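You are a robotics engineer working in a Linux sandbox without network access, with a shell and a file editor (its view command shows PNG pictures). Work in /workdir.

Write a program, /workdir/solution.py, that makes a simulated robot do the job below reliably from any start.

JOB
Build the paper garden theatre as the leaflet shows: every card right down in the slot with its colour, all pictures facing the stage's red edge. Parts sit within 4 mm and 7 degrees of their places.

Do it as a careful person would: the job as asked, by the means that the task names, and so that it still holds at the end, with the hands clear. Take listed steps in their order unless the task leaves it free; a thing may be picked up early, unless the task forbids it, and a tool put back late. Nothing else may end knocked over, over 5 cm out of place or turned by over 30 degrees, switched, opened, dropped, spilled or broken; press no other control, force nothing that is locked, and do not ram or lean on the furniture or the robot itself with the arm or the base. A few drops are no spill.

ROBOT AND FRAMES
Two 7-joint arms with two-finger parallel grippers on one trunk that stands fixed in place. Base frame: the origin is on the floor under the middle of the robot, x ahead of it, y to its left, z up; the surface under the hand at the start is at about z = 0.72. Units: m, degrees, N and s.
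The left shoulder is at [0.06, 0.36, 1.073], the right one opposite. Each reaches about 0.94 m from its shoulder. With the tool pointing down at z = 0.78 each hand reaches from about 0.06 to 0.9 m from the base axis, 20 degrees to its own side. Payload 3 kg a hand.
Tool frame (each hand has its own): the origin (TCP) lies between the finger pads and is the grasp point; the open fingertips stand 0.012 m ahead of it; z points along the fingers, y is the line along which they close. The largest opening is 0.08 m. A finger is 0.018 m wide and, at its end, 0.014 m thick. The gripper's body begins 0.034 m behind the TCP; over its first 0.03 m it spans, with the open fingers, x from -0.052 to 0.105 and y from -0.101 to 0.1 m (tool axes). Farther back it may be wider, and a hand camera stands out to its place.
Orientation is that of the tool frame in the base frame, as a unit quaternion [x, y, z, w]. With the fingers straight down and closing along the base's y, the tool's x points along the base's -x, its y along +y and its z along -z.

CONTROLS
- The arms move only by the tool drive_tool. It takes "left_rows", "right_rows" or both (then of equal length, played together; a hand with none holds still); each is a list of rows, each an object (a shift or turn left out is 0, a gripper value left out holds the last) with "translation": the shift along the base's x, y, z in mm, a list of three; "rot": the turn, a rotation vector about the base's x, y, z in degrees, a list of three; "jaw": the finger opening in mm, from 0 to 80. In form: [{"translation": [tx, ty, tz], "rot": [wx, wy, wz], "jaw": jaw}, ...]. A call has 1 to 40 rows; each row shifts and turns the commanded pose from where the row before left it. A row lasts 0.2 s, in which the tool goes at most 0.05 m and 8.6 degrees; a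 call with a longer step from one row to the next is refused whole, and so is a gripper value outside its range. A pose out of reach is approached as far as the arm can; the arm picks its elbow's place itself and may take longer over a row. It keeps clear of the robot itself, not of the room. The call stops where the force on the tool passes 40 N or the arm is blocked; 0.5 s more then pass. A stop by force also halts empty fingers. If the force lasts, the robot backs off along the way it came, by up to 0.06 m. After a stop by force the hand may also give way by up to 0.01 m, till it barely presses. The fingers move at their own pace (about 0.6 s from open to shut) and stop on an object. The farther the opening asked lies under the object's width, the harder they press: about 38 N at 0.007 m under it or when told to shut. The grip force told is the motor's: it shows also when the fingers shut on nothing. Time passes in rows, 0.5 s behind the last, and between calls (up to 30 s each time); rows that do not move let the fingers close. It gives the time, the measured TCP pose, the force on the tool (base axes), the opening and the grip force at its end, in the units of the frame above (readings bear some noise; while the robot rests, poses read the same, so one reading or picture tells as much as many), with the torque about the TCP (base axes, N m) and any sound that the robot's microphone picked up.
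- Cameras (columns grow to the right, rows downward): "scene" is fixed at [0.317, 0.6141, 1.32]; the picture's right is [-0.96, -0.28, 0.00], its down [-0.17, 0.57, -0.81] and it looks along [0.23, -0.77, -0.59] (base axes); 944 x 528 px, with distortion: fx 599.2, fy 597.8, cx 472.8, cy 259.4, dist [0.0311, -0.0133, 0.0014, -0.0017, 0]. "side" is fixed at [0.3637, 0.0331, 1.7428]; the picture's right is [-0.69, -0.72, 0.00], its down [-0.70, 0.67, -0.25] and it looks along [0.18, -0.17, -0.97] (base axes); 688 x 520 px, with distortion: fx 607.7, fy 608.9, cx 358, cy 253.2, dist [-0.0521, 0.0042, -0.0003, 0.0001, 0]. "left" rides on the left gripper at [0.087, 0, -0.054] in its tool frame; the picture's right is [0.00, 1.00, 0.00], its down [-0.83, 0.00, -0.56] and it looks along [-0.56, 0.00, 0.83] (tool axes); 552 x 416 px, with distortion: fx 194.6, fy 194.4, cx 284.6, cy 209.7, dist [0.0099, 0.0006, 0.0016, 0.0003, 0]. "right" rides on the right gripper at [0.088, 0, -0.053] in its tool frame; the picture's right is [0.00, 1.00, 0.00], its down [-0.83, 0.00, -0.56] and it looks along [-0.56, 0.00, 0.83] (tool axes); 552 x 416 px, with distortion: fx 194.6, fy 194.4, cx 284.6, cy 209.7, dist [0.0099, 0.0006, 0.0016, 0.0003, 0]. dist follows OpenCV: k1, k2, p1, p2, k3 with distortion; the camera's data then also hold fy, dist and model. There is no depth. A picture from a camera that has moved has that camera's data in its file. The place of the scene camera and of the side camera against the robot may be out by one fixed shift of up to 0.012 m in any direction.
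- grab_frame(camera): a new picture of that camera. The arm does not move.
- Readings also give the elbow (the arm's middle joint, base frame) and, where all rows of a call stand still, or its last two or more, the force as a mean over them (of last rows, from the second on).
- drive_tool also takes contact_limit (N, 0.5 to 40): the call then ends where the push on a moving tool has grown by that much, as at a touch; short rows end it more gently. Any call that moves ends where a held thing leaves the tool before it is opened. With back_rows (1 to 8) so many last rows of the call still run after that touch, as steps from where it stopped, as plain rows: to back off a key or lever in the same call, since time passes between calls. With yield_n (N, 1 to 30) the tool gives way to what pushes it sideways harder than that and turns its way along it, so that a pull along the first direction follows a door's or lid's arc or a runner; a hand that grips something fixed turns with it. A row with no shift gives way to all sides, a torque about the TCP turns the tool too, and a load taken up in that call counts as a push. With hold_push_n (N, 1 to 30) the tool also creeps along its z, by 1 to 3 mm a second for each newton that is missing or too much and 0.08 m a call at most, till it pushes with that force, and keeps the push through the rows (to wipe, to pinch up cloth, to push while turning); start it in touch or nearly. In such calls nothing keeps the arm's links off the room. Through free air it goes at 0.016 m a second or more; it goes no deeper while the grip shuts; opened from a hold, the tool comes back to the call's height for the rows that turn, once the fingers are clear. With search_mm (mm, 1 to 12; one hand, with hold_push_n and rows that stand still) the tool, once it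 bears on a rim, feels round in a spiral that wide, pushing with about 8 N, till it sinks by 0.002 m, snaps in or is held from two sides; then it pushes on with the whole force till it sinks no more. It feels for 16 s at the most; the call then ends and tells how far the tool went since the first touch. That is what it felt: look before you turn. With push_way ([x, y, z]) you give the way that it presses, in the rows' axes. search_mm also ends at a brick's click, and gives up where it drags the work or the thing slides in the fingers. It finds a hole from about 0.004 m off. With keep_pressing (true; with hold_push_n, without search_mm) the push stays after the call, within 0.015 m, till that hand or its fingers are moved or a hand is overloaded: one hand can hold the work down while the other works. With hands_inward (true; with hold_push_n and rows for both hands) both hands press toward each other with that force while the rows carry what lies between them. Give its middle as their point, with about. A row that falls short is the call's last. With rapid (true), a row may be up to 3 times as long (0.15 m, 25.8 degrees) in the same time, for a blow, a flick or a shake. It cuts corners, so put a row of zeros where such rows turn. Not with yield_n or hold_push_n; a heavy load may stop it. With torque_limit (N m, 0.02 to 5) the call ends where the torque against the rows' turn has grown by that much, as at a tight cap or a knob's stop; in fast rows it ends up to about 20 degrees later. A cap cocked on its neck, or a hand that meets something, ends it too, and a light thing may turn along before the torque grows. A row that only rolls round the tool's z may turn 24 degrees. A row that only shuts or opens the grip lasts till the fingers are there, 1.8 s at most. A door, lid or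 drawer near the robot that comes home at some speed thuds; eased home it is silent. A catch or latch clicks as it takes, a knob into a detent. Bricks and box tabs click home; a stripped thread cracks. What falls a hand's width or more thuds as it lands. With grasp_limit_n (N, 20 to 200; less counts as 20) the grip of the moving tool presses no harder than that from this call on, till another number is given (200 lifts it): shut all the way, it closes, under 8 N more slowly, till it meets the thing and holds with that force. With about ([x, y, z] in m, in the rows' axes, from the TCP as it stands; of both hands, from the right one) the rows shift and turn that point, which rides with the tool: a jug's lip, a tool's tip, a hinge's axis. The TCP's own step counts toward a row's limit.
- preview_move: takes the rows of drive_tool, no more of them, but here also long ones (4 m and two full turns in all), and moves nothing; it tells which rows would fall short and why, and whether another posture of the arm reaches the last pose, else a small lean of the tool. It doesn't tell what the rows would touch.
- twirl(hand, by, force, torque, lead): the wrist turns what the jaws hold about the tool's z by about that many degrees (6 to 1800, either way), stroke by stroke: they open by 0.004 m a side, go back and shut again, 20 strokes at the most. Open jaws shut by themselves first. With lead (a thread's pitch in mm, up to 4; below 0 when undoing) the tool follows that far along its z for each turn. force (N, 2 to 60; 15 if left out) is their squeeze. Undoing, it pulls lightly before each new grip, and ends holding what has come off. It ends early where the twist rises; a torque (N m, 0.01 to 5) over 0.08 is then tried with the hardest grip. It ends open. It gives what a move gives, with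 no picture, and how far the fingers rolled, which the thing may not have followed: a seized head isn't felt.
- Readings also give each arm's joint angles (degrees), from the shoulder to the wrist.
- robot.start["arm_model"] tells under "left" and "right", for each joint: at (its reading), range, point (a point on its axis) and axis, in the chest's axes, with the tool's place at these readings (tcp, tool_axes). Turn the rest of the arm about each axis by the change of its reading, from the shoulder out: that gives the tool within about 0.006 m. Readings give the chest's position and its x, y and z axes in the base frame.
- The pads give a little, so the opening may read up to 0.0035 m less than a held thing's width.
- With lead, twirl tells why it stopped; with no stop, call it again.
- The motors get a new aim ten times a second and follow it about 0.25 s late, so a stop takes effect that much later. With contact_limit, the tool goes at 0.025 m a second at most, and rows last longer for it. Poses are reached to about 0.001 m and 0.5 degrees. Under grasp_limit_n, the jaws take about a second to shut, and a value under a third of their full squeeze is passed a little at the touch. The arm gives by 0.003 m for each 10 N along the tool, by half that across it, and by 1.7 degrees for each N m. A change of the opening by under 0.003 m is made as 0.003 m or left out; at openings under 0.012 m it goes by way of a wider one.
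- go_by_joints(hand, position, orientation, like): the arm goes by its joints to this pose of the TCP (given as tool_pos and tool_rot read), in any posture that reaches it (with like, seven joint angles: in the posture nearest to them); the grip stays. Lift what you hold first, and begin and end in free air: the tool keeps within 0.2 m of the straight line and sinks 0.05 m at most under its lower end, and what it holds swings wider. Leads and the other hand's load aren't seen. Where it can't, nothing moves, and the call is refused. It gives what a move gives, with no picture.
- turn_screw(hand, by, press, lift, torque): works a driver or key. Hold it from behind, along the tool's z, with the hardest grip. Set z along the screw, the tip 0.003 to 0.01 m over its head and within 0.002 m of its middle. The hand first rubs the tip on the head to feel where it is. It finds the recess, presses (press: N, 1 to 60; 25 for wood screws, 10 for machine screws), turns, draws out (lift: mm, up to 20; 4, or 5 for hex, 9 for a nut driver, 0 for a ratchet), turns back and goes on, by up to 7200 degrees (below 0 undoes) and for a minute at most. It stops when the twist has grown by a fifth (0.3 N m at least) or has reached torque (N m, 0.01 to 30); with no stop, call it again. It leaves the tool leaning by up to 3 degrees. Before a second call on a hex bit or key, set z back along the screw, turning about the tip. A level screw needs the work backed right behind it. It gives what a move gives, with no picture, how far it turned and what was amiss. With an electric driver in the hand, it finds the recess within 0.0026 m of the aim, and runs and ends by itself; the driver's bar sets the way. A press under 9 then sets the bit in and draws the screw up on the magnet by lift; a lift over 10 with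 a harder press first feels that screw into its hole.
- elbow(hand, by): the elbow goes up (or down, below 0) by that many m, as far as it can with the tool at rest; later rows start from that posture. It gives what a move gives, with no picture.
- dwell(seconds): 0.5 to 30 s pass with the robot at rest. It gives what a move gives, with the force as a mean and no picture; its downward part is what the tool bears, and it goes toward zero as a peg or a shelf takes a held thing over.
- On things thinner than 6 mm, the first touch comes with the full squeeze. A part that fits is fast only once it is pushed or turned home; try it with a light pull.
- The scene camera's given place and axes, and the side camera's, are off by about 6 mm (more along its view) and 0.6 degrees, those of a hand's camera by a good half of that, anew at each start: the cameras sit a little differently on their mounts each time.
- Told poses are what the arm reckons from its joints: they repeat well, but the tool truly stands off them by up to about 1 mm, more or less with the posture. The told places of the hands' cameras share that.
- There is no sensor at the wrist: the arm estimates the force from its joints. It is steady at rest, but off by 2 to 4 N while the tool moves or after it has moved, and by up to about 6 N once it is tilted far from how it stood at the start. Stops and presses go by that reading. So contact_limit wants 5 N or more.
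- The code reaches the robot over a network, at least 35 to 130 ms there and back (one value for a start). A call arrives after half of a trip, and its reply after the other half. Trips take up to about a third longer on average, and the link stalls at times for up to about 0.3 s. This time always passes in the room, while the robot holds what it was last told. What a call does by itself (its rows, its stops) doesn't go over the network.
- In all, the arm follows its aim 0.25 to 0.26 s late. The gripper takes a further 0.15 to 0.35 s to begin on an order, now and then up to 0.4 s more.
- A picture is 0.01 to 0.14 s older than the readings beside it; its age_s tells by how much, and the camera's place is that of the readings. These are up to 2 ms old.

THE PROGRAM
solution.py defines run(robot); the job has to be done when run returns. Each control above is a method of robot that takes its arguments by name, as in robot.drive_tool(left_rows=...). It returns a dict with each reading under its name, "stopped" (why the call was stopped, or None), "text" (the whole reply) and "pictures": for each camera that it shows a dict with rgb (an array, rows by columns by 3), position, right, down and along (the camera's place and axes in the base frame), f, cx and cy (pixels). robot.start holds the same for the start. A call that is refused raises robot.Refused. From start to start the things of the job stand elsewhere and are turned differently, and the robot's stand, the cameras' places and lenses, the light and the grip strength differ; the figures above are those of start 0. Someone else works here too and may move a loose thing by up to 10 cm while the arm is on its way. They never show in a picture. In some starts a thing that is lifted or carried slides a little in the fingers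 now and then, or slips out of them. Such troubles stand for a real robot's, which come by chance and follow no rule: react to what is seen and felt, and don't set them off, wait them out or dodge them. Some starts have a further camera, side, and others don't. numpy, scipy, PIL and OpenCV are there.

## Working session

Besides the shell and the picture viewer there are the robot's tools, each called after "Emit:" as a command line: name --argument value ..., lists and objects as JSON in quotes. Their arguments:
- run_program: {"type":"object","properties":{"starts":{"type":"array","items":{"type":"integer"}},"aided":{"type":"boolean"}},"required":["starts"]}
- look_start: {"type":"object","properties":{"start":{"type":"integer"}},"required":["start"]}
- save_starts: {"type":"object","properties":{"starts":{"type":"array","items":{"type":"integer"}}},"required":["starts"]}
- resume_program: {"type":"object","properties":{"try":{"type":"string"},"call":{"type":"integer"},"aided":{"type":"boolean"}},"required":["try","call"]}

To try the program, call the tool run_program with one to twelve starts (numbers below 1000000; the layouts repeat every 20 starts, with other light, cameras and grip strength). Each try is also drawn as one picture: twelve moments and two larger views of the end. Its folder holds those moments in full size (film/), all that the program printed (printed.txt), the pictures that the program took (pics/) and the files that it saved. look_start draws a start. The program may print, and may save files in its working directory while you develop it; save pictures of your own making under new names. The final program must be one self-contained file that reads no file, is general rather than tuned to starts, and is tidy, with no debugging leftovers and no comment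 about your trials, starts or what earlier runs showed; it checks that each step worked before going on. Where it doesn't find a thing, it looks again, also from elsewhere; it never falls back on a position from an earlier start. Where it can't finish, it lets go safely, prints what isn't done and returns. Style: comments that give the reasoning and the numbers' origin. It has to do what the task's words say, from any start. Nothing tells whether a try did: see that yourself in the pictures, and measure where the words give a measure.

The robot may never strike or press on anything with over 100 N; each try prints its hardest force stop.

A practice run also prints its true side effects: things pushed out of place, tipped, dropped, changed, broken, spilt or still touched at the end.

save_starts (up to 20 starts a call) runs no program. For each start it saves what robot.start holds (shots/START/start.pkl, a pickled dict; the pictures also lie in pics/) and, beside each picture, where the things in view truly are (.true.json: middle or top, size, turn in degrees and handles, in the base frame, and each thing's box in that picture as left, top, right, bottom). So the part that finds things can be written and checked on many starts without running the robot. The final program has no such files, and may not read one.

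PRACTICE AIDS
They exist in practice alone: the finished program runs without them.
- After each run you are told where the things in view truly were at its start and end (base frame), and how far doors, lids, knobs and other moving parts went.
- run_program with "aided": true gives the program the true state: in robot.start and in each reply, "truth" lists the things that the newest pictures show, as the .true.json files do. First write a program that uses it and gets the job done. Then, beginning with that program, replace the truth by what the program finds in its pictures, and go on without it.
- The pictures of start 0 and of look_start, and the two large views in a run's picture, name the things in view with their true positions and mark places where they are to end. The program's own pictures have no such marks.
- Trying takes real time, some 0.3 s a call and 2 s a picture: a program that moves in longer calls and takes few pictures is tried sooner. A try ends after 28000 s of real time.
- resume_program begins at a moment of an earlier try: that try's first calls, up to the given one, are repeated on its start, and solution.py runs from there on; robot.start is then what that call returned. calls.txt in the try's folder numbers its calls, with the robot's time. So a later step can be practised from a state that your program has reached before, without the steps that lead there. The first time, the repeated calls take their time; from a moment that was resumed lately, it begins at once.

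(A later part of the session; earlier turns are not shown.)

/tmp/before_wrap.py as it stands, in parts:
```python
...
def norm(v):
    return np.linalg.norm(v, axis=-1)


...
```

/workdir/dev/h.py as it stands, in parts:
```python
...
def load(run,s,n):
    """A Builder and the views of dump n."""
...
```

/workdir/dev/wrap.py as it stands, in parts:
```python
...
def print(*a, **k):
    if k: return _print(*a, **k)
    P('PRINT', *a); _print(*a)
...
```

```bash
cd /workdir; cat src/e_grips.py; cat src/h_route.py
```

```text
# ---------------------------------------------------------------------------
# Ways to hold a card
# ---------------------------------------------------------------------------

# The tool's poses in the card's frame and the widths between the pads, once the card is held
# and as the fingers first touch it, and how poor each grip is.
Grips = namedtuple("Grips", "poses widths reaches spans costs")
FACES = turn(x=[0, 180])
SCOOP = 3.0   # the extra cost of a scoop: it is less sure than a grip that the card stays in
SOLE = grid([-9, 0, 9], [1, 7, 14, 20], [FINGERTIP])   # what a fingertip passes over as it closes


def firm_grips(poses, widths, costs):
    """Grips in which the card stays as the fingers find it."""
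    return Grips(poses, widths, poses, widths, costs)


def joined(*sets):
    return Grips(*map(np.concatenate, zip(*sets)))


def lever_cost(shape, poses):
    """Far from the card's middle, and most of all sideways, a grip lets it turn."""
    return norm(poses[:, :2, 3] - shape.middle[:2]) / 150 + np.abs(poses[:, 0, 3]) / 100


def face_grips(shape):
    """The pads on the two faces, the fingers coming over the edge from any side."""
    spacing = shape.span / 24
    u, v, lean = grid(spacing * np.arange(-12, 13), np.arange(1, shape.high[1], 3),
                      [0, 10, -10, 20, -20, 30, -30, 45, -45, 60, -60, 90, -90, 135, -135, 180]).T
    poses = shift(u, v) @ turn(z=lean) @ turn(x=90)
    covered = np.clip(0.5 - shape.outside(place(poses, PAD)) / 3, 0, 1).mean(1)
    poses = (poses[covered > 0.55, None] @ SIDES).reshape(-1, 4, 4)
    costs = 4 * (1 - np.repeat(covered[covered > 0.55], 2)) + lever_cost(shape, poses)
    clear = gaps(gripper(poses, CARD)[2:], [Thing("card", shape, np.eye(4))], 6.0) >= 6
    return firm_grips(poses[clear], np.full(clear.sum(), CARD), costs[clear])


def scoop_grips(shape, where, faces):
    """Face grips on a card that is too flat for them: the fingers come steeper, one under its
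    raised edge and one with its tip on the face. Lifted, it swings into the grip about that tip."""
    back = np.arange(45)
    lines = place(faces.poses, grid([-7, 0, 7], [0], FINGERTIP - back))
    inside = shape.outside(lines).reshape(-1, 3, len(back)) < 0
    depths = (inside.any(1) * back).max(1) + 0.5
    index, skew = grid(np.flatnonzero(inside[:, :, 2].all(1) & (depths < 24)), [20, 35, 50, 65]).T
    poses, depths = faces.poses[index], depths[index]
    sine, cosine = np.sin(np.radians(skew)), np.cos(np.radians(skew))
    spans, upper = depths * sine + CARD * cosine, np.sign((where @ poses)[:, 2, 1])
    reaches = (poses @ shift(0, upper * CARD / 2, FINGERTIP) @ turn(x=upper * skew)
               @ shift(0, -upper * spans / 2, -FINGERTIP))
    # The card's edge has to be well up the lower pad, or it slips off.
    hold = depths * cosine - CARD * sine
    costs = faces.costs[index] + SCOOP + skew / 15 + np.maximum(12 - hold, 0) / 4
    good = np.flatnonzero((hold > 5) & ((where @ reaches)[:, 2, 2] < -0.6))
    card = [Thing("card", shape, np.eye(4))]
    good = good[gaps(gripper(reaches[good], opening(spans[good])), card, 2.0) >= 2]
    return Grips(poses[good], faces.widths[index[good]], reaches[good], spans[good], costs[good])


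def facing_edges(points, spacing):
    """Where level fingers can close on these points of a card's upper face: the yaw, the two
    touches, how far these are beside the fingers' middle, and how long."""
    for yaw in range(0, 180, 10):
        along, across, _ = place(turn(z=-yaw), points).T
        for track in np.arange(along.min() - 4, along.max() + 4, spacing):
            under = np.flatnonzero(np.abs(along - track) < FINGER.faces[1])
            under = under[np.argsort(across[under])]
            for piece in np.split(under, 1 + np.flatnonzero(np.diff(across[under]) > 3)):
                touches = [piece[np.abs(across[piece] - across[end]) < 0.5] for end in piece[[0, -1]]]
                start, end = max(along[t].min() for t in touches), min(along[t].max() for t in touches)
                middle = (start + end) / 2
                # The two touches must face each other, well inside the fingers' width.
                if end - start > 1 and abs(middle - track) < 5:
                    first, last = (points[t[np.abs(along[t] - middle).argmin()]] for t in touches)
                    yield np.r_[yaw, first, last, middle - track, end - start]


def edge_grips(shape, where, ground):
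    """The fingertips on two facing edges of a card that lies or leans. They close level and
    up to 8 mm deep, so that they keep the card if it slips off what it leans on."""
    rim = np.vstack([along_edge(ring, 0.4)[0] for ring in shape.rings])
    face = np.vstack([rim, shape.inner_points(1.0, 0.0)])
    points = place(where, at_level(face, np.sign(where[2, 2]) * CARD / 2))
    # A card may be measured a few mm low, but it can't be in the ground.
    sunk = ground.under(points) + CARD * abs(where[2, 2]) - points[:, 2]
    points[:, 2] += sunk[sunk < 4].max(initial=0)
    pairs = np.array(list(facing_edges(points, shape.span / 24))).reshape(-1, 9)
    # The hand may lean either way, to keep clear of things.
    index, pitch = grid(np.arange(len(pairs)), np.arange(-60, 61, 20)).T
    yaw, first, last, aside, length = (np.squeeze(a) for a in np.hsplit(pairs[index], [1, 4, 7, 8]))
    widths, rise = norm((last - first)[:, :2]), np.abs(last - first)[:, 2]
    # Under the touches goes the fingers' end or, if they lean, its lowest corner.
    lowest = np.where(pitch == 0, -aside, np.sign(pitch) * FINGER.faces[1])
    tools = (pose((first + last) / 2) @ shift(z=-rise / 2 - 8) @ turn(z=yaw) @ turn(y=180 - pitch)
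             @ shift(-lowest, 0, -FINGERTIP))
    soles = np.hstack([place(tools @ side @ shift(y=widths / 2), SOLE) for side in SIDES])
    depth = 8 - np.maximum((ground.under(soles) - soles[..., 2]).max(1), 0)
    poses = inverse(where) @ shift(z=8 - depth) @ tools
    costs = (1.5 * np.maximum(1 - length / 10, 0) + np.abs(aside) / 10 + np.abs(pitch) / 40
             + (widths / 40) ** 2 + rise / 12 + np.maximum(3 - depth, 0) + lever_cost(shape, poses))
    # Rubber holds an edge that is up to 30 degrees off square; the pads are 16 mm long.
    good = np.flatnonzero((6 < widths) & (widths < 66) & (rise < np.minimum(0.58 * widths, 16))
                          & (depth > 1.5) & ((pitch == 0) | (np.abs(aside) < 2)))
    poses = (poses[good, None] @ SIDES).reshape(-1, 4, 4)
    widths, costs = widths[good].repeat(2), costs[good].repeat(2)
    card = [Thing("card", shape, np.eye(4))]
    clear = ((gaps(gripper(poses, opening(widths)), card, 3.0) >= 3)
             & (gaps(gripper(poses, widths + 4)[:2], card) > 0))
    return firm_grips(poses[clear], widths[clear], costs[clear])


def opening(width, tip=0.0, height=0.0):
    """The opening on the way in and out: 6 mm of air on either side, and room for the
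    top of a card that the fingers are to tip."""
    return width + 12 + 2 * height * np.sin(np.radians(np.abs(tip)))


def tipped(degrees):
    """A card tipped forward or back in the play of its slot."""
    return shift(y=3) @ turn(x=degrees) @ shift(y=-3)


# ---------------------------------------------------------------------------
# Which hand takes a part how
# ---------------------------------------------------------------------------

LIFT = 25.0       # enough to be out of any slot
AWKWARD = 6.0     # a direct way that costs more may be worse than a hand-over
TIGHT = 2.0       # the least air round the fingers: twice what a measured place may be off

# One hand's hold on a part: one of the grips, the opening on the way to it, and where the
# other hand presents the part, if it comes from there.
Hold = namedtuple("Hold", "hand grip width reach span jaw meeting")


def crowding(air):
    """What it costs to have only so many mm of room."""
    return np.where(air < TIGHT, np.inf, np.maximum(5.5 - air, 0) / 4)


class Site:
    """What each grip costs one hand where a part is taken or set. Loose things may be
    in the way, at the price of moving them first."""

    def __init__(self, hand, part, where, grips, fixed, loose=(), seating=False):
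        # Out at arm's length a standing card may be tipped in the play of its slot. A wide
        # one jams in its holder then, so it may only be set that way.
        most = 9 if part.kind == "figure" else 4.5 * seating
        tips = np.unique(most * (where[2, 1] > 0.95) * np.linspace(-1, 1, 7))
        poses, self.spans = (grips.poses, grips.widths) if seating else (grips.reaches, grips.spans)
        tools = (where @ tipped(tips))[:, None] @ poses
        costs = np.full(tools.shape[:2], np.inf)
        usable = (tools[..., 2, 2] < 0.1) & ((self.spans == CARD) | (tips == 0)[:, None] & (not seating))
        costs[usable] = np.maximum(hand.strain(tools[usable]), hand.strain(shift(z=2 * LIFT) @ tools[usable]))
        costs += (1.5 * (tips != 0) + np.abs(tips) / max(most, 1))[:, None]
        # What has failed is tried in another way next time.
        for failure in hand.failures:
            costs += 1.5 * ((distance_between(tools, failure) < 12) & (angle_between(tools, failure) < 15))
        choice = costs.argmin(0), np.arange(len(poses))
        self.tools, self.costs, self.tips = tools[choice], costs[choice], tips[choice[0]]
        self.widths, self.fixed, self.loose, self.seating = grips.widths, fixed, loose, seating
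        self.jaws = opening(self.spans, self.tips, 0 if seating else part.shape.high[1])
        self.known = np.full(len(self.costs), np.nan)

    def solids(self, which):
        """The gripper at these grips, and on its ways to and from them."""
        # Fingertips that take a lying card are meant to touch what it lies on.
        tools = shift(z=3.0 * (self.spans[which] > CARD)) @ self.tools[which]
        stages = [tools, shift(z=LIFT / 2) @ tools, shift(z=LIFT) @ tools]
        if not self.seating:
            stages += [tools @ shift(z=-STANDOFF / 2), tools @ shift(z=-STANDOFF)]
        # Nothing else may get between the fingers as they close.
        jaws = np.r_[self.widths[which], np.tile(self.jaws[which], len(stages))]
        return gripper(np.concatenate([tools] + stages), jaws)

    def air(self, which, things):
        return gaps(self.solids(which), things, 5.5).reshape(-1, len(which)).min(0)

    def crowding(self, which):
        new = which[np.isnan(self.known[which])]
        if len(new):
            self.known[new] = crowding(self.air(new, self.fixed))
        new = new[np.isfinite(self.known[new])]
        for thing in self.loose if len(new) else ():
            self.known[new] += np.minimum(crowding(self.air(new, [thing])), 4)
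        return self.known[which]


class Route:
    """The holds that bring a part from where it is into a slot: one if that can be, else
    with one or two hand-overs, as for a card that lies flat and is first taken by its edges.
    There are no holds if there is no way."""

    def __init__(self, crew, part, slot, grips, loose):
        self.crew, self.part, things = crew, part, crew.room.kit(part) + crew.room.furniture
        holder = crew.holder_of(part)
        if holder:
            grips = joined(firm_grips([holder.grip], [holder.width], [0.0]), grips)
        self.grips = grips
        fixed = [thing for thing in things if thing not in loose]
        self.picks = {hand: Site(hand, part, part.pose, grips, fixed, loose) for hand in crew.hands}
        self.seats = {hand: Site(hand, part, crew.room.pose_of(slot), grips, things, seating=True)
                      for hand in crew.hands}
        if holder:
            # The grip that it has is the only first one, and costs nothing more.
            for pick in self.picks.values():
                pick.costs[:], pick.known[:], pick.tips[:] = np.inf, 0, 0
            self.picks[holder].costs[0] = 0
        ways = self.direct()
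        if all(cost > AWKWARD for cost, _, _ in ways):
            # Among equals the first wins, so the cheapest hand-over goes first.
            ways += [(max(cost, AWKWARD), *way)
                     for cost, *way in sorted(self.handed_over(), key=lambda way: way[0])]
        _, self.holds, self.tip = min(ways or [(0, [], 0)], key=lambda way: way[0])
        # The loose cards that are in the first hand's way, and the space that it needs.
        self.blockers, self.needed = [], []
        if self.holds and loose:
            pick = self.picks[self.holds[0].hand]
            first = np.argmin(np.abs(pick.tools - part.pose @ self.holds[0].reach).sum((1, 2)), keepdims=True)
            self.blockers = [thing for thing in loose if pick.air(first, [thing])[0] < TIGHT]
            self.needed = [Thing("hand", solid.shape, where)
                           for solid in pick.solids(first) for where in solid.pose]

    def hold(self, hand, index, meeting=None):
        (grip, width, reach, span, _), pick = (values[index] for values in self.grips), self.picks[hand]
        if meeting is None:
            return Hold(hand, grip, width, tipped(pick.tips[index]) @ reach, span, pick.jaws[index], None)
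        return Hold(hand, grip, width, reach, span, opening(span), meeting)

    def direct(self):
        """Each hand's best way to do it alone: the cost, the holds and the card's tip."""
        ways = []
        for hand, pick in self.picks.items():
            seat = self.seats[hand]
            best, total = cheapest(self.grips.costs + pick.costs + seat.costs,
                                   lambda i: pick.crowding(i) + seat.crowding(i))
            ways += [(cost, [self.hold(hand, i)], seat.tips[i]) for i, cost in zip(best, total)]
        return ways

    def varied(self, costs, extra, count):
        """The cheapest grips that clearly differ from each other, with their totals."""
        costs, poses = costs.copy(), self.grips.reaches
        for _ in range(count):
            best, total = cheapest(costs, extra)
            if not len(best):
                return
            yield best[0], total[0]
            costs[(distance_between(poses, poses[best[0]]) < self.part.shape.span / 8)
                  & (angle_between(poses, poses[best[0]]) < 25)] = np.inf

    def sharing(self, hold, which):
        """What it costs to take these grips while the other hand has its hold."""
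        poses, giver = self.grips.poses[which], opening(hold.width)
        takers = gripper(np.concatenate([poses, poses @ shift(z=-20)]), opening(CARD))
        air = gaps(takers, gripper(hold.grip, giver) + gripper(hold.grip @ shift(z=-20), giver), 10.0)
        return crowding(air.reshape(2, -1).min(0) - 2)

    def onward(self, hold, total, last):
        """Holds in which the other hand can take over, and then seat the part if it is the last."""
        hand, seat = hold.hand.other, self.seats[hold.hand.other]
        # Fingers that point the same way can't both be there.
        opposed = self.grips.poses[:, :3, 2] @ hold.grip[:3, 2] < 0.3
        costs = np.where(opposed & (self.grips.spans == CARD), self.grips.costs, np.inf)

        def extra(which):
            return self.sharing(hold, which) + (seat.crowding(which) if last else 0)

        for index, cost in self.varied(costs + (seat.costs if last else 0), extra, 3 if last else 6):
            meeting, strain = self.crew.meeting(self.part, hold.hand, hold.grip, self.grips.poses[index])
            if meeting is not None:
                yield self.hold(hand, index, meeting), total + cost + strain / 2, seat.tips[index]

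    def handed_over(self):
        """Ways with one hand-over or, if there are none, with two."""
        firsts = [(self.hold(hand, index), cost) for hand, pick in self.picks.items()
                  for index, cost in self.varied(self.grips.costs + pick.costs, pick.crowding, 6)]
        firsts.sort(key=lambda first: first[1])
        ways = [(total, [first, last], tip) for first, cost in firsts
                for last, total, tip in self.onward(first, cost, True)]
        for first, cost in firsts:
            ways = ways or [(total, [first, middle, last], tip)
                            for middle, more, _ in self.onward(first, cost, False)
                            for last, total, tip in self.onward(middle, more, True)]
        return ways
```

```bash
cd /workdir; cat src/i_job.py
```

```text
# ---------------------------------------------------------------------------
# The job
# ---------------------------------------------------------------------------

TRIES = 12    # setbacks that one part may have
RUN_UP = 40   # a push begins so far before the card: the fingers are 29 mm thick at their root

Push = namedtuple("Push", "cost hand card tool way stroke")


class Builder(Crew):
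    """Takes the parts one by one, sets them into their slots and mends what goes wrong."""

    def __init__(self, robot):
        super().__init__(robot)
        self.grips = {}
        self.tasks = []      # parts with their slots; each waits for those after it
        self.wedged = set()  # parts that were in the way and couldn't be moved
        self.attempt = None  # the hand and its pose for the grip or the setting at hand

    def route(self, part, slot):
        """A route that leaves all else alone, or else one that has other cards moved first."""
        if part not in self.grips:
            self.grips[part] = face_grips(part.shape)
        grips = self.grips[part]
        if abs(part.pose[2, 2]) > 0.4 and not self.holder_of(part):
            ground = Relief(self.room.ground(), part.pose[:3, 3])
            grips = joined(grips, edge_grips(part.shape, part.pose, ground),
                           scoop_grips(part.shape, part.pose, grips))
        busy = self.wedged | {task[0] for task in self.tasks}
        for loose in ([], self.room.cards(*busy)):
            route = Route(self, part, slot, grips, loose)
            if route.holds:
                return route
        raise NoGrip(f"there is no way to get the {part.name} from where it is into its slot")

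    def clearing(self, route):
        """The task that takes one card out of a route's way: into an empty holder, which
        keeps to the leaflet's order, or failing that into its own slot in the stage."""
        room, part = self.room, route.blockers[-1]
        if room.is_home(part) and part.kind != "figure":
            # What rests on it comes off first.
            part = [other for other in [part] + room.of_kind("comb", "sign") if room.is_home(other)][-1]
        slots = [other.holder for other in room.of_kind(part.kind) if other.holder]
        slots.sort(key=lambda slot: distance_between(slot.pose, (part.holder or part.seat).pose))
        for slot in slots + [part.seat] * (part.kind in ("figure", "wide")):
            there = Thing("card", part.shape, shift(z=[0, LIFT, 2 * LIFT]) @ room.pose_of(slot))
            if gaps([there], route.needed + room.cards()).min() > 6:
                return part, slot
        self.wedged.add(route.blockers[-1])
        raise Trouble(f"there is no place for the {part.name} out of the way")

    def pushes(self, hand, part):
        """A hand's best way, if it has one, to push a card level in its own plane, so far that
        its end sticks out by more than a finger's width."""
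        shape, things = part.shape, self.room.kit(part) + self.room.furniture
        frames = turn(z=np.degrees(np.arctan2(-part.pose[0, 2], part.pose[1, 2])) + np.array([0, 180]))
        strokes, gains = np.zeros((2, 2))
        for side, frame in enumerate(frames):
            # It may rub along what it leans on, and should end as far from that as can be.
            moved = pose(np.outer(np.arange(25 + shape.span / 10), frame[:3, 0]) + 1.5 * UP) @ part.pose
            free = np.cumprod(gaps([Thing("card", shape, moved)], things) > -3).sum()
            apart = np.min([card.shape.gap(place(inverse(card.pose) @ moved[free - 1], shape.skin))
                            for card in things if isinstance(card, Part)], 0)
            strokes[side], gains[side] = free - 5, np.minimum(apart, 25).mean() / 2 if free > 20 else -np.inf
        points, _, _, walls = (values[::2] for values in shape.edges["fine"])
        rim, facing = place(part.pose, at_level(points)), walls @ part.pose[:3, :2].T @ frames[:, :3, 0].T
        point, side = np.nonzero(facing < -0.5)
        index, aside, roll, lean, spin = grid(np.arange(len(point)), [0, -4, 4, -7, 7], [0, -20, 20], [0, 30],
                                              np.arange(0, 360, 90)).T
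        rim, side = rim[point[index]], side[index]
        # The shut fingers meet the rim with their last 4 mm.
        tools = (pose(rim) @ frames[side] @ shift(y=aside) @ turn(x=roll) @ turn(y=-lean) @ pointing(spin)
                 @ shift(z=4 - FINGERTIP))
        ways, strokes = frames[side, :3, 0], strokes[side]
        # Pushed in line with its middle, a card slides and doesn't turn.
        levers = norm(np.cross(rim - place(part.pose, shape.middle), ways))
        costs = hand.strain(tools) + levers / 20 + np.abs(aside) / 10 - gains[side]

        def cramped(i):
            before = shift(z=[[0], [20], [50]]) @ pose(-RUN_UP * ways[i]) @ tools[i]
            along = pose(np.linspace(-20, strokes[i] - 10, 4)[..., None] * ways[i]) @ tools[i]
            air = np.r_[gaps(gripper(before.reshape(-1, 4, 4), 0), things + [part], 5.5),
                        gaps(gripper(along.reshape(-1, 4, 4), 0), things, 5.5)]
            return crowding(air.reshape(-1, len(i)).min(0))

        return [Push(cost, hand, part, tools[i], ways[i], strokes[i])
                for i, cost in zip(*cheapest(costs, cramped))]

    def nudge(self, part):
        """Where one card leans on another so closely that no finger gets between them, push
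        the loose one aside."""
        hand = self.nearest_hand(part.pose[:3, 3])
        self.inspect(hand, part, hand.tool)
        cards = [card for card in self.room.cards()
                 if card in self.wedged or gaps([Thing("card", card.shape, card.pose[None])], [part])[0] < 10]
        pushes = [push for card in cards for hand in self.hands for push in self.pushes(hand, card)]
        if not pushes:
            raise NoWay(f"there is no room to push the {part.name}")
        _, hand, card, tool, way, stroke = min(pushes, key=lambda push: push.cost)
        path = pose(np.outer(np.arange(-RUN_UP, 1), way)) @ tool
        touch = path[np.argmax(gaps(gripper(path, 0), [card]) < 0.5)]
        self.park(hand.other)
        hand.set_jaw(0)
        self.travel(hand, path[0])
        # More than the joints' friction reads as the hand turns back, less than moves the board.
        hand.feel(pose(stroke * way) @ touch, limit=12.0)
        hand.move(path[0], pace=12.0)
        hand.move(shift(z=50) @ path[0], pace=12.0)
        hand.set_jaw(opening(CARD))
        hopes = pose(np.outer(np.arange(stroke + 5), way)) @ card.pose
        views = self.look(hand, card, hopes[-5], hand.tool)
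        card.pose = hopes[merit(card.shape, hopes, self.screen(views, card), 3).argmax()]
        self.wedged.clear()
        self.update(card, views)

    def update(self, part, views):
        """Measure a part again; if it isn't where it was, it counts as lost."""
        part.last, part.pose = part.pose, self.measure(part, views, part.pose)
        if part.pose is None:
            raise Trouble(f"the {part.name} is not where it was")

    def inspect(self, hand, part, like):
        """Look at a resting part and measure it, from two more sides if the first views
        don't show it. Returns the views."""
        where, views = part.pose, []
        for _ in range(2):
            views += self.look(hand, part, where, like, views)
            part.last, part.pose = where, self.measure(part, views, where)
            if part.pose is not None:
                return views
        raise Trouble(f"the {part.name} is not where it was")

    def update_held(self, hand, views):
        """Measure a part in one hand from the other's views. Held by its faces it can only
        have slid and turned in the pads' plane; held by its edges it may also have tilted."""
        part, spread = hand.part, (12, 0, 12, 0, 40, 0) if hand.width == CARD else (4, 1, 3, 20, 30, 8)
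        hopes = hand.tool @ step(np.random.default_rng(2).normal(0, spread, (20000, 6))) @ inverse(hand.grip)
        views = self.screen(views, part)
        hopes = np.r_[part.pose[None], shortlist(part.shape, [hopes], views, 4, 6, 6)]
        where = self.measure(part, views, climb(part.shape, hopes, views, 2.0, (3, 2, 1, 0))[0][0])
        if where is None:
            raise Trouble(f"the {part.name} doesn't show in the {hand.name} hand")
        part.pose, hand.grip = where, inverse(where) @ hand.tool

    def show(self, hand):
        """Hold a card up to the other hand, to see how it sits in the fingers."""
        self.park(hand.other)
        part, grip = hand.part, hand.grip
        # The other hand gets to where it could point at either face.
        between = shift(*(grip[:2, 3] + part.shape.middle[:2]) / 2)
        lookers = [between @ face @ turn(z=spin) @ shift(z=-100)
                   for face in FACES for spin in range(0, 360, 90)]
        (where, _), looker = min(((self.meeting(part, hand, grip, looker), looker) for looker in lookers),
                                 key=lambda way: way[0][1] + 0.3 * way[1][2, 2])
        if where is not None:
            self.travel(hand, where @ grip)
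        self.update_held(hand, self.look(hand.other, part, part.pose, part.pose @ looker))
        # Across the pads the fingers know better than the other arm's camera.
        hand.grip = grip @ step(six_of(inverse(grip) @ hand.grip) * (1, 0, 1, 0, 1, 0))
        self.park(hand.other)

    def take(self, part, hold, views):
        """Grip a part where it rests, or where the other hand holds it, and get it clear."""
        hand, giver = hold.hand, hold.hand.other
        self.attempt = hand, part.pose @ hold.reach
        self.travel(hand, part.pose @ hold.reach @ shift(z=-STANDOFF))
        # One more view from right before the grip makes up for changes since the others.
        views = views + [hand.view()]
        if giver.part:
            self.update_held(giver, views)
        else:
            self.update(part, views)
        goal = part.pose @ hold.reach
        if angle_between(goal, hand.tool) > 10 or distance_between(goal @ shift(z=-STANDOFF), hand.tool) > 15:
            raise Trouble(f"the {part.name} is not quite where it was")
        hand.move(goal @ shift(z=-STANDOFF + 5), jaw=hold.jaw, still=2)
        idle = hand.force
        try:
            self.close_on(part, hold, goal)
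        except Trouble:
            self.let_go(hand, hold.span, goal @ shift(z=-STANDOFF))
            raise
        # The pads square the card up to them; what is left is its shift and turn between them.
        hand.grip = hold.grip @ step(six_of(inverse(goal) @ hand.tool) * (1, 0, 1, 0, 1, 0))
        hand.width = hold.width
        if giver.part:
            giver.part, hand.part = None, part
            self.let_go(giver, giver.width, giver.tool @ shift(z=-STANDOFF - 20))
            self.park(giver)
        else:
            start, resting, hand.part = hand.tool, part.pose, part
            self.lift(hand, idle)
            if hold.span > hold.width:
                self.swing_in(hand, start, resting)
            self.step_aside(hand)

    def close_on(self, part, hold, goal):
        """Come in from the standoff and shut the fingers."""
        hand = hold.hand
        touched = hand.feel(goal @ shift(z=-6))
        if not touched and hold.span > CARD:
            # Down to what the card lies on, then back by as much as the arm gave at the touch.
            if hand.feel(goal @ shift(z=3 * (hold.width > CARD)), limit=5.0, pace=1.0):
                hand.move(hand.tool @ shift(z=-1.5), still=2)
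        elif touched or hand.feel(goal):
            raise Trouble(f"the fingers met something on their way to the {part.name}")
        hand.shut(hold.span)
        # A card's thickness is known better than the width between two of its edges.
        least, most = (width + side * (6 if width > CARD else 1.5)
                       for width, side in ((hold.width, -1), (hold.span, 1)))
        if not least < hand.jaw < most:
            raise Trouble(f"the grip on the {part.name} is {hand.jaw:.1f} mm wide, not {hold.span:.1f}")

    def swing_in(self, hand, start, resting):
        """Raise a scooped card until it hangs free and lies flat on the pads, then grip firmly."""
        before, now = (place(where, hand.part.shape.skin)[:, 2].min() for where in (resting, hand.part.pose))
        hand.move(shift(z=max(before - now, 0) + 10) @ hand.tool, pace=4.0)
        hand.set_jaw(0, grasp_limit_n=200)
        if hand.jaw > CARD + 1.5:
            self.sink(hand, start, (12, 0))
            self.let_go(hand, hand.jaw, hand.tool @ shift(z=-STANDOFF))
            raise Trouble("there is more than one card between the fingers")

    def lift(self, hand, idle):
        """Draw a part up. If it jams in its holder, the loose board comes along."""
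        start = hand.tool
        hand.move(shift(z=LIFT + 2) @ start, pace=3.0)
        # The joints' friction reads 2 to 4 N against the last move, so end going down, as
        # for the idle reading. One end of the board weighs 7 N.
        hand.move(shift(z=LIFT) @ start, still=2)
        if hand.force[2] > idle[2] - 5:
            return
        # Set the board down again. A touch on the way shows that the part was free after all.
        if self.sink(hand, start, (12, 0)) > 5:
            hand.move(shift(z=LIFT) @ start, pace=3.0)
            return
        name = hand.part.name
        self.let_go(hand, hand.width, start @ shift(z=-STANDOFF))
        raise Trouble(f"the {name} sticks")

    def step_aside(self, hand):
        """A fallen card may reach under another one or through its window, so that it has
        to be drawn out sideways before it goes up."""
        cards = self.room.cards(hand.part)
        reach, bearing = np.r_[[(0, 0)], grid([15, 35, 60], np.radians(np.arange(0, 360, 45)))].T
        goals = shift(reach * np.cos(bearing), reach * np.sin(bearing)) @ hand.tool

        def rubbing(which):
            paths = [np.r_[np.linspace(hand.tool, goal, 20), shift(z=np.arange(0, 120, 3)) @ goal]
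                     for goal in goals[which]]
            return np.array([np.maximum(2 - self.air(hand, path, cards, 0), 0).sum() for path in paths])

        if rubbing([0])[0] > 2:
            best, _ = cheapest(reach / 20 + 2 * hand.usage(goals).max(1) ** 2, rubbing)
            self.glide(hand, next(glides(hand.tool, goals[best[0]])))

    def let_go(self, hand, width, away):
        hand.part = None
        hand.drive([{"jaw": min(max(opening(width), hand.jaw + 8), 80)}, {}])
        hand.move(away, pace=12.0)
        if hand.jaw > opening(CARD) + 3:
            hand.set_jaw(opening(CARD))

    def sink(self, hand, aim, heights):
        """Lower a part over its place, mending the sideways error at each height on the
        way. Tells how far above its place it ends."""
        for height in heights:
            if hand.feel(shift(z=height) @ aim):
                break
        return hand.tool[2, 3] - aim[2, 3]

    def rub_in(self, hand, aim, axes, lowest):
        """Work a comb down onto wide cards that lean. Their tops may be 6 mm off, and the
        mouths of its notches catch 4.5 mm; once caught, they follow it back to the middle.
        They also have 1 mm of play along their slots."""
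        for along, across in ((2.5, 0.7), (-2.5, -0.7), (4, -0.7), (-4, 0.7),
                              (5.5, 0), (-5.5, 0), (1.5, 1), (-1.5, -1)):
            aside = pose(axes @ (along, 0, across)) @ aim
            # The arm gives 0.3 mm for each N; 5 N are enough to drag a card along.
            height = hand.tool[2, 3] - aim[2, 3] + 0.3 * (hand.force[2] - 5)
            hand.move(shift(z=height) @ aside, pace=1.5)
            if self.sink(hand, aside, (4.0,)) < 5.5:
                return self.sink(hand, aim, (3.5, lowest))
        return hand.tool[2, 3] - aim[2, 3]

    def seat(self, hand, slot, tip, searching):
        """Set the held part into a slot and let go of it."""
        part, entry = hand.part, slot.entry

        def aim():
            """The tool's pose with the part right down, as the stage was last measured."""
            return self.room.pose_of(slot) @ tipped(tip) @ hand.grip

        self.attempt = hand, aim()
        self.travel(hand, shift(z=entry + SAG + 14) @ aim())
        # Cards and fingers may hide the stage; on a second try it has just been checked.
        if slot is part.seat and not self.register([hand.view()]) and not searching:
            raise Trouble("the stage doesn't show where it was")
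        # A tipped card would jam when it leans by more than the slot's play; it drops
        # the rest of the way. A tab is in after 4 mm, a notch only in its second half.
        lowest = max(1.0, entry - 1 / np.tan(np.radians(abs(tip) + 0.1)))
        inside = max(entry - 4 if entry <= TAB else 5.0, lowest + 1)
        axes = self.room.pose_of(slot)[:3, :3]
        # The slots take a card from 1 mm off across and 2 mm off along.
        offsets = [(0, 0), (0, 1.2), (0, -1.2), (2.5, 0), (-2.5, 0), (2.5, 1.2), (-2.5, -1.2)]
        for along, across in offsets if searching else offsets[:1]:
            goal = pose(axes @ (along, 0, across)) @ aim()
            height = self.sink(hand, goal, (entry + 9, entry + 5, entry + 2, entry - 3, lowest))
            if slot is part.seat and part.kind == "comb" and inside <= height < 14:
                height = self.rub_in(hand, goal, axes, lowest)
            if height < inside:
                self.let_go(hand, CARD, shift(z=STANDOFF - 10) @ hand.tool)
                part.pose = self.room.pose_of(slot)
                return
            # If it has slid down in the fingers, it may stand at the slot's bottom after all.
            hand.move(shift(z=height + entry + 5) @ goal, pace=6.0)
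            if height > entry + 3:
                break
        if searching:
            # It may hang askew from the very fingertips, which only a new grip mends.
            hand.failures += [aim()] * 2
        raise Trouble(f"the {part.name} doesn't go into its slot")

    def pick(self, part, slot):
        """Look at a resting part and take it. Returns the route; there is none if the part
        is in the slot already, and nothing is taken if others have to be moved first."""
        if part.pose is None:
            self.hunt(part)
        hand, route = None, self.route(part, slot)
        # What a look shows may call for another grip, or for the other hand and its own look.
        for _ in range(2):
            first = route.holds[0]
            if first.hand is not hand and not route.blockers:
                hand = first.hand
                self.park(hand.other)
                views = self.inspect(hand, part, part.pose @ first.reach)
                if self.room.sits_in(part, slot):
                    return None
                if distance_between(part.pose, part.last) > 2 or angle_between(part.pose, part.last) > 3:
                    route = self.route(part, slot)
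        if not route.blockers:
            self.take(part, route.holds[0], views)
        return route

    def bring(self, part, slot):
        """Bring a part into a slot and see that it sits there, or return a task that has
        to come first."""
        # It isn't known just how a card sits in the fingers after a setback or a scoop.
        unsure = self.holder_of(part) is not None
        if not unsure:
            route = self.pick(part, slot)
            if route and route.blockers:
                return self.clearing(route)
            unsure = route and route.holds[0].span > route.holds[0].width
        if unsure:
            if self.holder_of(part).width == CARD:
                self.show(self.holder_of(part))
            route = self.route(part, slot)
        if route:
            for hold in route.holds[1:]:
                giver = hold.hand.other
                self.park(hold.hand)
                self.travel(giver, hold.meeting @ giver.grip)
                views = self.look(hold.hand, part, part.pose, part.pose @ hold.grip)
                self.update_held(giver, views)
                self.take(part, hold, views)
            hand = route.holds[-1].hand
            self.seat(hand, slot, route.tip, unsure or slot is not part.seat)
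            self.inspect(hand, part, hand.tool)
            if not self.room.sits_in(part, slot):
                off, _, turned = self.room.misplacement(part, slot)
                raise Trouble(f"the {part.name} is {off:.1f} mm and {turned:.1f} degrees off")
        # The combs will set a leaning card upright, and others keep their distance anyway.
        part.pose = self.room.pose_of(slot)
        return None

    def recover(self):
        """After a setback: open empty fingers, and see where the board is."""
        for hand in self.hands:
            if not hand.part and hand.jaw < opening(CARD) - 3:
                hand.move(shift(z=LIFT) @ hand.tool, pace=12.0)
                hand.set_jaw(opening(CARD))
        free = [hand for hand in self.hands if not hand.part]
        self.check_stage(min(free, key=lambda hand: distance_between(hand.tool, self.room.stage.pose)))

    def build(self):
        """Work through the parts that aren't home, until all are or one has had its tries."""
        setbacks = dict.fromkeys(self.room.parts, 0)
        while True:
            self.tasks = self.tasks or [(part, part.seat) for part in self.room.not_home()[:1]]
            if not self.tasks or setbacks[self.tasks[-1][0]] >= TRIES:
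                return
            (part, slot), self.attempt = self.tasks[-1], None
            try:
                first = self.bring(part, slot)
                setbacks[part] += bool(first) / 2
                self.tasks = self.tasks + [first] if first else self.tasks[:-1]
            except Trouble as trouble:
                print(f"{trouble}; looking again")
                setbacks[part] += 2 if isinstance(trouble, NoWay) else 1
                if self.attempt and part.pose is not None:
                    self.attempt[0].failures += [self.attempt[1]] * (2 if isinstance(trouble, NoWay) else 1)
                resting = part.pose is not None and not self.holder_of(part)
                if resting and isinstance(trouble, NoWay) and len(self.tasks) > 1:
                    self.wedged.add(self.tasks.pop()[0])
                elif resting and isinstance(trouble, NoGrip):
                    with contextlib.suppress(Trouble):
                        self.nudge(part)
                with contextlib.suppress(Trouble):
                    self.recover()

    def set_down(self, hand):
        """Put a part that can't be seated back where it was taken, or gently onto the
        board's free front."""
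        part = hand.part
        tools = [part.last @ hand.grip]
        for y, tool in itertools.product((0, -50, 50), (self.room.pose_of(part.seat) @ hand.grip, hand.tool)):
            spot = place(self.room.stage.pose, (-150, y, -STAGE_HEIGHT))
            card = place(tool @ inverse(hand.grip), part.shape.skin)
            tools.append(pose(spot - np.r_[card[:, :2].mean(0), card[:, 2].min()]) @ tool)
        for tool in tools:
            above = shift(z=LIFT + SAG) @ tool
            if np.isfinite(hand.strain(above)) and self.air(hand, above[None])[0] > 3:
                self.travel(hand, above)
                self.sink(hand, tool, (15, 8, -2))
                self.let_go(hand, hand.width, hand.tool @ shift(z=-STANDOFF))
                return

    def finish(self):
        """Leave both hands empty and clear of the work."""
        for hand in sorted(self.hands, key=lambda hand: hand.part is not None):
            for action in (self.set_down, self.park) if hand.part else (self.park,):
                try:
                    action(hand)
                except Trouble as trouble:
                    print(trouble)


def run(robot):
    """Build the theatre, leave the hands clear, and tell what isn't done."""
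    builder = Builder(robot)
    try:
        builder.survey()
        builder.build()
    except Trouble as trouble:
        print(trouble)
    finally:
        builder.finish()
    left = [part.name for part in builder.room.not_home()]
    print("Not done: " + ", ".join(left) if left else "The theatre is built.")
```

View /workdir/runs/031_start565/pics/410_right.png

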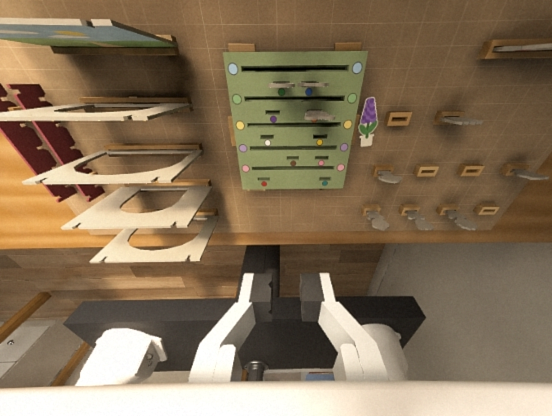

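```bash
cd /workdir; ls runs/031_start565/pics/*.png | tail -22 | xargs -n1 basename | tr '\n' ' '; cat runs/031_start565/pics/410_right.json | head -c 700; echo; python3 - <<'E'
import cv2,json,glob,numpy as np
fs=sorted(glob.glob('/workdir/runs/031_start565/pics/*_right.png'))[-24:]
out=[]
for f in fs:
    c=json.load(open(f[:-4]+'.json')); im=cv2.imread(f)
    p=np.array([0.659,-0.223,0.727])-c['position']
    z=p@c['along']; u=c['cx']+c['f']*(p@c['right'])/z; v=c['cy']+c['f']*(p@c['down'])/z
    out.append((np.linalg.norm(p),f,u,v,im))
out.sort(key=lambda a:a[0]); t=[]
for d,f,u,v,im in out[:6]:
    print(round(d,3),f[-14:],round(u),round(v))
    h=int(0.07*195/d)
    im=cv2.copyMakeBorder(im,200,200,200,200,0); u=int(u)+200; v=int(v)+200
    t.append(cv2.resize(im[v-h:v+h,u-h:u+h],(460,460),interpolation=cv2.INTER_CUBIC))
cv2.imwrite('/workdir/v/a.png',np.vstack([np.hstack(t[:3]),np.hstack(t[3:])]))
E
```

```text
360_right.png 362_right.png 365_right.png 367_right.png 369_right.png 371_right.png 374_right.png 376_right.png 378_right.png 380_right.png 383_right.png 387_right.png 389_right.png 391_right.png 394_right.png 396_right.png 398_right.png 400_right.png 402_right.png 408_right.png 410_right.png 412_right.png {"position": [0.7076, -0.1056, 1.0162], "right": [-0.0044, -1.0, 0.0019], "down": [-0.8267, 0.0047, 0.5626], "along": [-0.5626, 0.0008, -0.8267], "f": 194.6, "cx": 284.6, "cy": 209.7, "fy": 194.4, "dist": [0.0099, 0.0006, 0.0016, 0.0003, 0], "model": "radial", "age_s": 0.055}
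0.12 /356_right.png 251 130
0.12 /402_right.png 244 125
0.12 /383_right.png 243 125
0.12 /367_right.png 381 149
0.12 /365_right.png 243 125
0.121 /408_right.png 380 149
```

View /workdir/v/a.png

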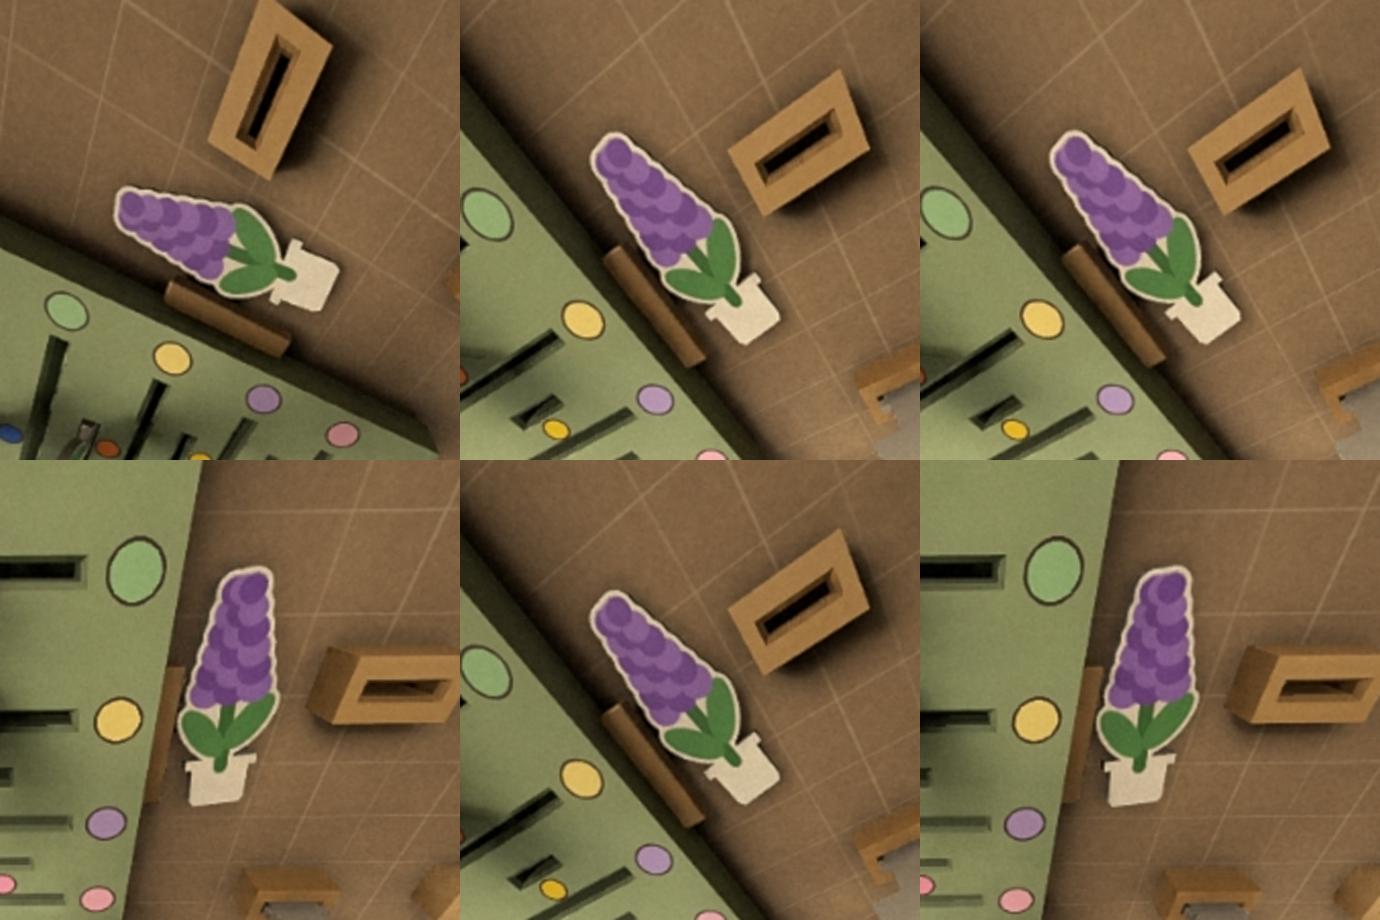

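```bash
cd /workdir; cat src/b_kit.py | cut -c1-130 | awk 'NR<=135 || NR>=255'
```

```text
# ---------------------------------------------------------------------------
# The kit. Sizes and colours are the printed kit's own, measured on its cards.
# A card's frame: x to the right as its picture is seen, y up from its foot,
# z out of the picture. The stage's frame: origin on its top in the middle of
# the third long slot, x away from the red edge, z up.
# ---------------------------------------------------------------------------

CARD = 3.0            # thickness of every card
TAB = 13.0            # the tab that goes into a slot
STAGE_HEIGHT = 17.0   # the stage's top over the board
BOARD = 6.0           # the board's top over the table
STAGE_TOP = 720 + BOARD + STAGE_HEIGHT   # the job's text has the table at about 720 mm
RASTER = 4            # cells per mm of a drawn shape

CREAM, WOOD, LAWN = (235, 226, 204), (177, 146, 109), (175, 190, 144)
LEAF, BARK = (88, 140, 78), (116, 80, 58)


def oval(x, y, a, b=None, angle=0.0, start=0.0, end=360.0):
    t = np.radians(np.linspace(start, end, 33))
    points = np.c_[a * np.cos(t), (b or a) * np.sin(t), 0 * t]
    return place(turn(z=angle), points)[:, :2] + (x, y)


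def box(x0, x1, y0, y1):
    return np.array([(x0, y0), (x1, y0), (x1, y1), (x0, y1)], float)


def mirrored(half):
    half = np.array(half, float)
    return np.vstack([half, half[::-1] * (-1, 1)])


def petals(y, count, first, ring, a, b):
    angles = first + np.arange(count) * 360 / count
    return [oval(ring * np.cos(np.radians(t)), y + ring * np.sin(np.radians(t)), a, b, t)
            for t in angles]


def notch(x, y, depth, mouth):
    """A 3.6 mm cut with a chamfered mouth; depth above 0 cuts upward."""
    way, lip = np.sign(depth), mouth / 2 - 1.8
    return mirrored([(mouth / 2, -way), (mouth / 2, 0), (1.8, way * lip), (1.8, depth)]) + (x, y)


def along_edge(ring, spacing):
    """Evenly spaced points on a closed line, and its direction at each."""
    ring = np.vstack([ring, ring[:1]])
    run = np.r_[0, np.cumsum(np.linalg.norm(np.diff(ring, axis=0), axis=1))]
    count = max(int(run[-1] / spacing), 4)
    at = (np.arange(count) + 0.5) * run[-1] / count
    sides = np.minimum(np.searchsorted(run, at), len(ring) - 1)
    points = np.c_[np.interp(at, run, ring[:, 0]), np.interp(at, run, ring[:, 1])]
    return points, unit(ring[sides] - ring[sides - 1])


def at_level(points, z=0.0):
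    return np.c_[points, np.full(len(points), z)]


def chroma(rgb):
    """Colour without brightness: red against green, yellow against blue."""
    r, g, b = np.moveaxis(np.log(np.asarray(rgb, np.float32) + 12), -1, 0)
    return np.stack([r - g, (r + g) / 2 - b], -1)


class Shape:
    """A flat shape of some thickness, with a picture on its +z face."""

    def __init__(self, plain, cuts=(), paint=(), border=0.0, lines=(), colour=CREAM,
                 back=CREAM, faces=(-CARD / 2, CARD / 2)):
        self.faces, self.back = faces, chroma(back)
        self.corner = np.vstack(list(plain) + [s for _, art in paint for s in art]).min(0) - 12
        size = self.cell(np.vstack(list(plain) + [s for _, art in paint for s in art]).max(0) + 12)
        solid = np.zeros(size[::-1].astype(int), np.uint8)
        picture = np.full(solid.shape + (3,), colour, np.uint8)
        for ink, art in paint:
            self.fill(picture, art, ink)
            self.fill(solid, art, 1)
        # A small card is cut out round its figure, leaving a border, above the tab.
        self.lines = list(lines) + (self.rings_of(solid) if border else [])
        solid = np.uint8(cv2.distanceTransform(1 - solid, cv2.DIST_L2, 5) < border * RASTER)
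        solid[:int(self.cell((0, TAB))[1] + 0.5)] = 0
        self.fill(solid, plain, 1)
        cv2.drawContours(solid, cv2.findContours(solid, cv2.RETR_EXTERNAL, 1)[0], -1, 1, -1)
        self.fill(solid, cuts, 0)
        self.rings = self.rings_of(solid)
        self.distance = (cv2.distanceTransform(1 - solid, cv2.DIST_L2, 5)
                         - cv2.distanceTransform(solid, cv2.DIST_L2, 5)) / RASTER
        self.low, self.high = np.vstack(self.rings).min(0), np.vstack(self.rings).max(0)
        self.middle = np.r_[(self.low + self.high) / 2, np.mean(faces)]
        self.span = np.linalg.norm(self.high - self.low)
        self.radius = np.hypot(self.span, faces[1] - faces[0]) / 2
        self.edges = {"coarse": self.edge_points(self.span / 16),
                      "fine": self.edge_points(min(self.span / 45, 3.0))}

        def colours_at(points):
            return chroma(picture[tuple(self.cell(points).astype(int).T[::-1])])

        # A few spots rate a pose by its colours; many tell the front from the back.
        self.spots = self.inner_points(np.sqrt(solid.sum() / 45) / RASTER, 1.0)
        self.colours = colours_at(self.spots)
        self.face = self.inner_points(self.span / 40, 1.0)
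        self.inks = colours_at(self.face)
        self.painted = norm(self.inks - self.back) > 0.25
        # Points on the rims, for clearances.
        rim = np.vstack([along_edge(ring, 4.0)[0] for ring in self.rings])
        levels = np.linspace(*faces, 2 + int((faces[1] - faces[0]) / 10))
        self.skin = np.vstack([at_level(rim, z) for z in levels])
        self.wires = ([at_level(ring, z) for ring in self.rings for z in faces]
                      + [at_level(line, faces[1]) for line in lines])

    def cell(self, points):
        return (np.asarray(points) - self.corner) * RASTER

    def fill(self, image, polygons, value):
        for polygon in polygons:
            cv2.fillPoly(image, [np.round(16 * (self.cell(polygon) - 0.5)).astype(np.int32)],
                         value, shift=4)

    def rings_of(self, image):
        return [(cv2.approxPolyDP(ring, 1.0, True)[:, 0] + 0.5) / RASTER + self.corner
                for ring in cv2.findContours(image, cv2.RETR_LIST, 1)[0] if len(ring) > 10 * RASTER]

    def outside(self, points):
        """Distance of points from the outline, in its plane; below 0 inside."""
        cells = self.cell(points[..., :2])
        near = np.clip(cells, 0, np.array(self.distance.shape[::-1]) - 1)
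        return (self.distance[near[..., 1].astype(int), near[..., 0].astype(int)]
                + np.linalg.norm(cells - near, axis=-1) / RASTER)

    def gap(self, points):
        """Distance of points from the solid."""
                              [(7, 19.5), (15, 36.3), (11, 38), (7, 28)]]))),
        ("toadstool", -78, 45, figure(
            ((218, 200, 156), [box(-6, 6, TAB, 32)]),
            ((175, 68, 60), [oval(0, 31.2, 15, end=180)]))),
        ("rose", -45, -41, flower(
            ((212, 126, 148), petals(47.2, 5, 90, 6.7, 5.8, 5.8) + [oval(0, 47.2, 5)]))),
        ("gate", -45, 0, figure(
            ((140, 94, 58), [mirrored([(3.3, TAB), (3.3, 40), (0, 44.6)]) + (x, 0)
                             for x in (-11.4, -3.8, 3.8, 11.4)]))),
        ("backdrop", 60, 0, wide_card((165, 198, 222), paint=[
            ((140, 180, 105), [box(-72, 72, 0, 54)])])),
        ("green arch", 30, 0, wide_card((140, 185, 120), (37, 87))),
        ("yellow arch", 0, 0, wide_card((232, 208, 110), (44, 91))),
        ("purple arch", -30, 0, wide_card((180, 152, 205), (52, 94))),
        ("pink arch", -60, 0, wide_card((235, 160, 175), (59, 98))),
    ]
    parts = [Part(name, "figure" if shape.span < 100 else "wide", shape,
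                  Slot(shift(x, y, -TAB) @ UPRIGHT, TAB))
             for name, x, y, shape in cards]
    # The wide cards stand 100 mm over the stage. A comb's 11 mm notches go into
    # their 8 mm ones, and the sign's 8 mm notches into the combs' 8 mm ones.
    for name, y in (("right comb", -56), ("left comb", 56)):
        parts.append(Part(name, "comb", comb(), Slot(shift(0, y, 80.5) @ turn(z=90) @ UPRIGHT, 19.5)))
    sign = Shape([box(-69, 69, 0, 22), oval(0, 22, 50, 18, end=180)],
                 [notch(x, 0, 8, 7) for x in (-56, 56)],
                 [((215, 110, 125), [oval(x, 13, 7) for x in (-39, 39)] + [oval(0, 29, 5)])],
                 lines=[oval(x, 13, 7) for x in (-39, 39)])
    return parts + [Part("sign", "sign", sign, Slot(shift(-69, 0, 96.5) @ UPRIGHT, 16.0))]


def stage_shape(parts):
    """The stage with its coloured dots, which lie symmetric and so measure best."""
    dots, slots = [], []
    for part in parts:
        x, y = part.seat.pose[:2, 3]
        if part.kind == "figure":
            dots.append(oval(x - 8, y, 4.2))
            slots.append(box(x - 2, x + 2, y - 9, y + 9))
        elif part.kind == "wide":
            dots += [oval(x, -71, 5.3), oval(x, 71, 5.3)]
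            slots.append(box(x - 2, x + 2, -61, 61))
    shape = Shape([box(-95, 75, -80, 80)], lines=dots, colour=LAWN, faces=(-STAGE_HEIGHT, 0))
    shape.wires += map(at_level, slots)
    return shape


# The gripper, in its tool frame, from the robot's description; a finger thickens
# from 14 mm at its pad toward its root. Profiles are drawn in the tool's y and z.
PROFILE = pose(axes=[[0, 0, 1], [1, 0, 0], [0, 1, 0]])
SIDES = turn(z=[0, 180])
FINGERTIP = 12.0
FINGER = Shape([[(0, FINGERTIP), (14, FINGERTIP), (14, -4), (24, -20), (29, -34), (0, -34)]],
               faces=(-9.5, 9.5))
PALM = Block(-101, 101, -100, -34, -33, 33)
BRACKETS = Block(-32, 32, -95, -34, -52, 105)
WRIST = Block(-60, 60, -270, -100, -60, 60)
PAD = np.array([(x, 0, z) for x in (-7, -3.5, 0, 3.5, 7) for z in (-3, 0, 3, 6, 9)], float)


def gripper(tool, jaw):
    """The solids of a gripper; its camera sits inside the last one."""
    fingers = [Thing("finger", FINGER, tool @ side @ shift(y=jaw / 2) @ PROFILE) for side in SIDES]
    return fingers + [Thing("hand", shape, tool @ PROFILE) for shape in (PALM, WRIST, BRACKETS)]
```

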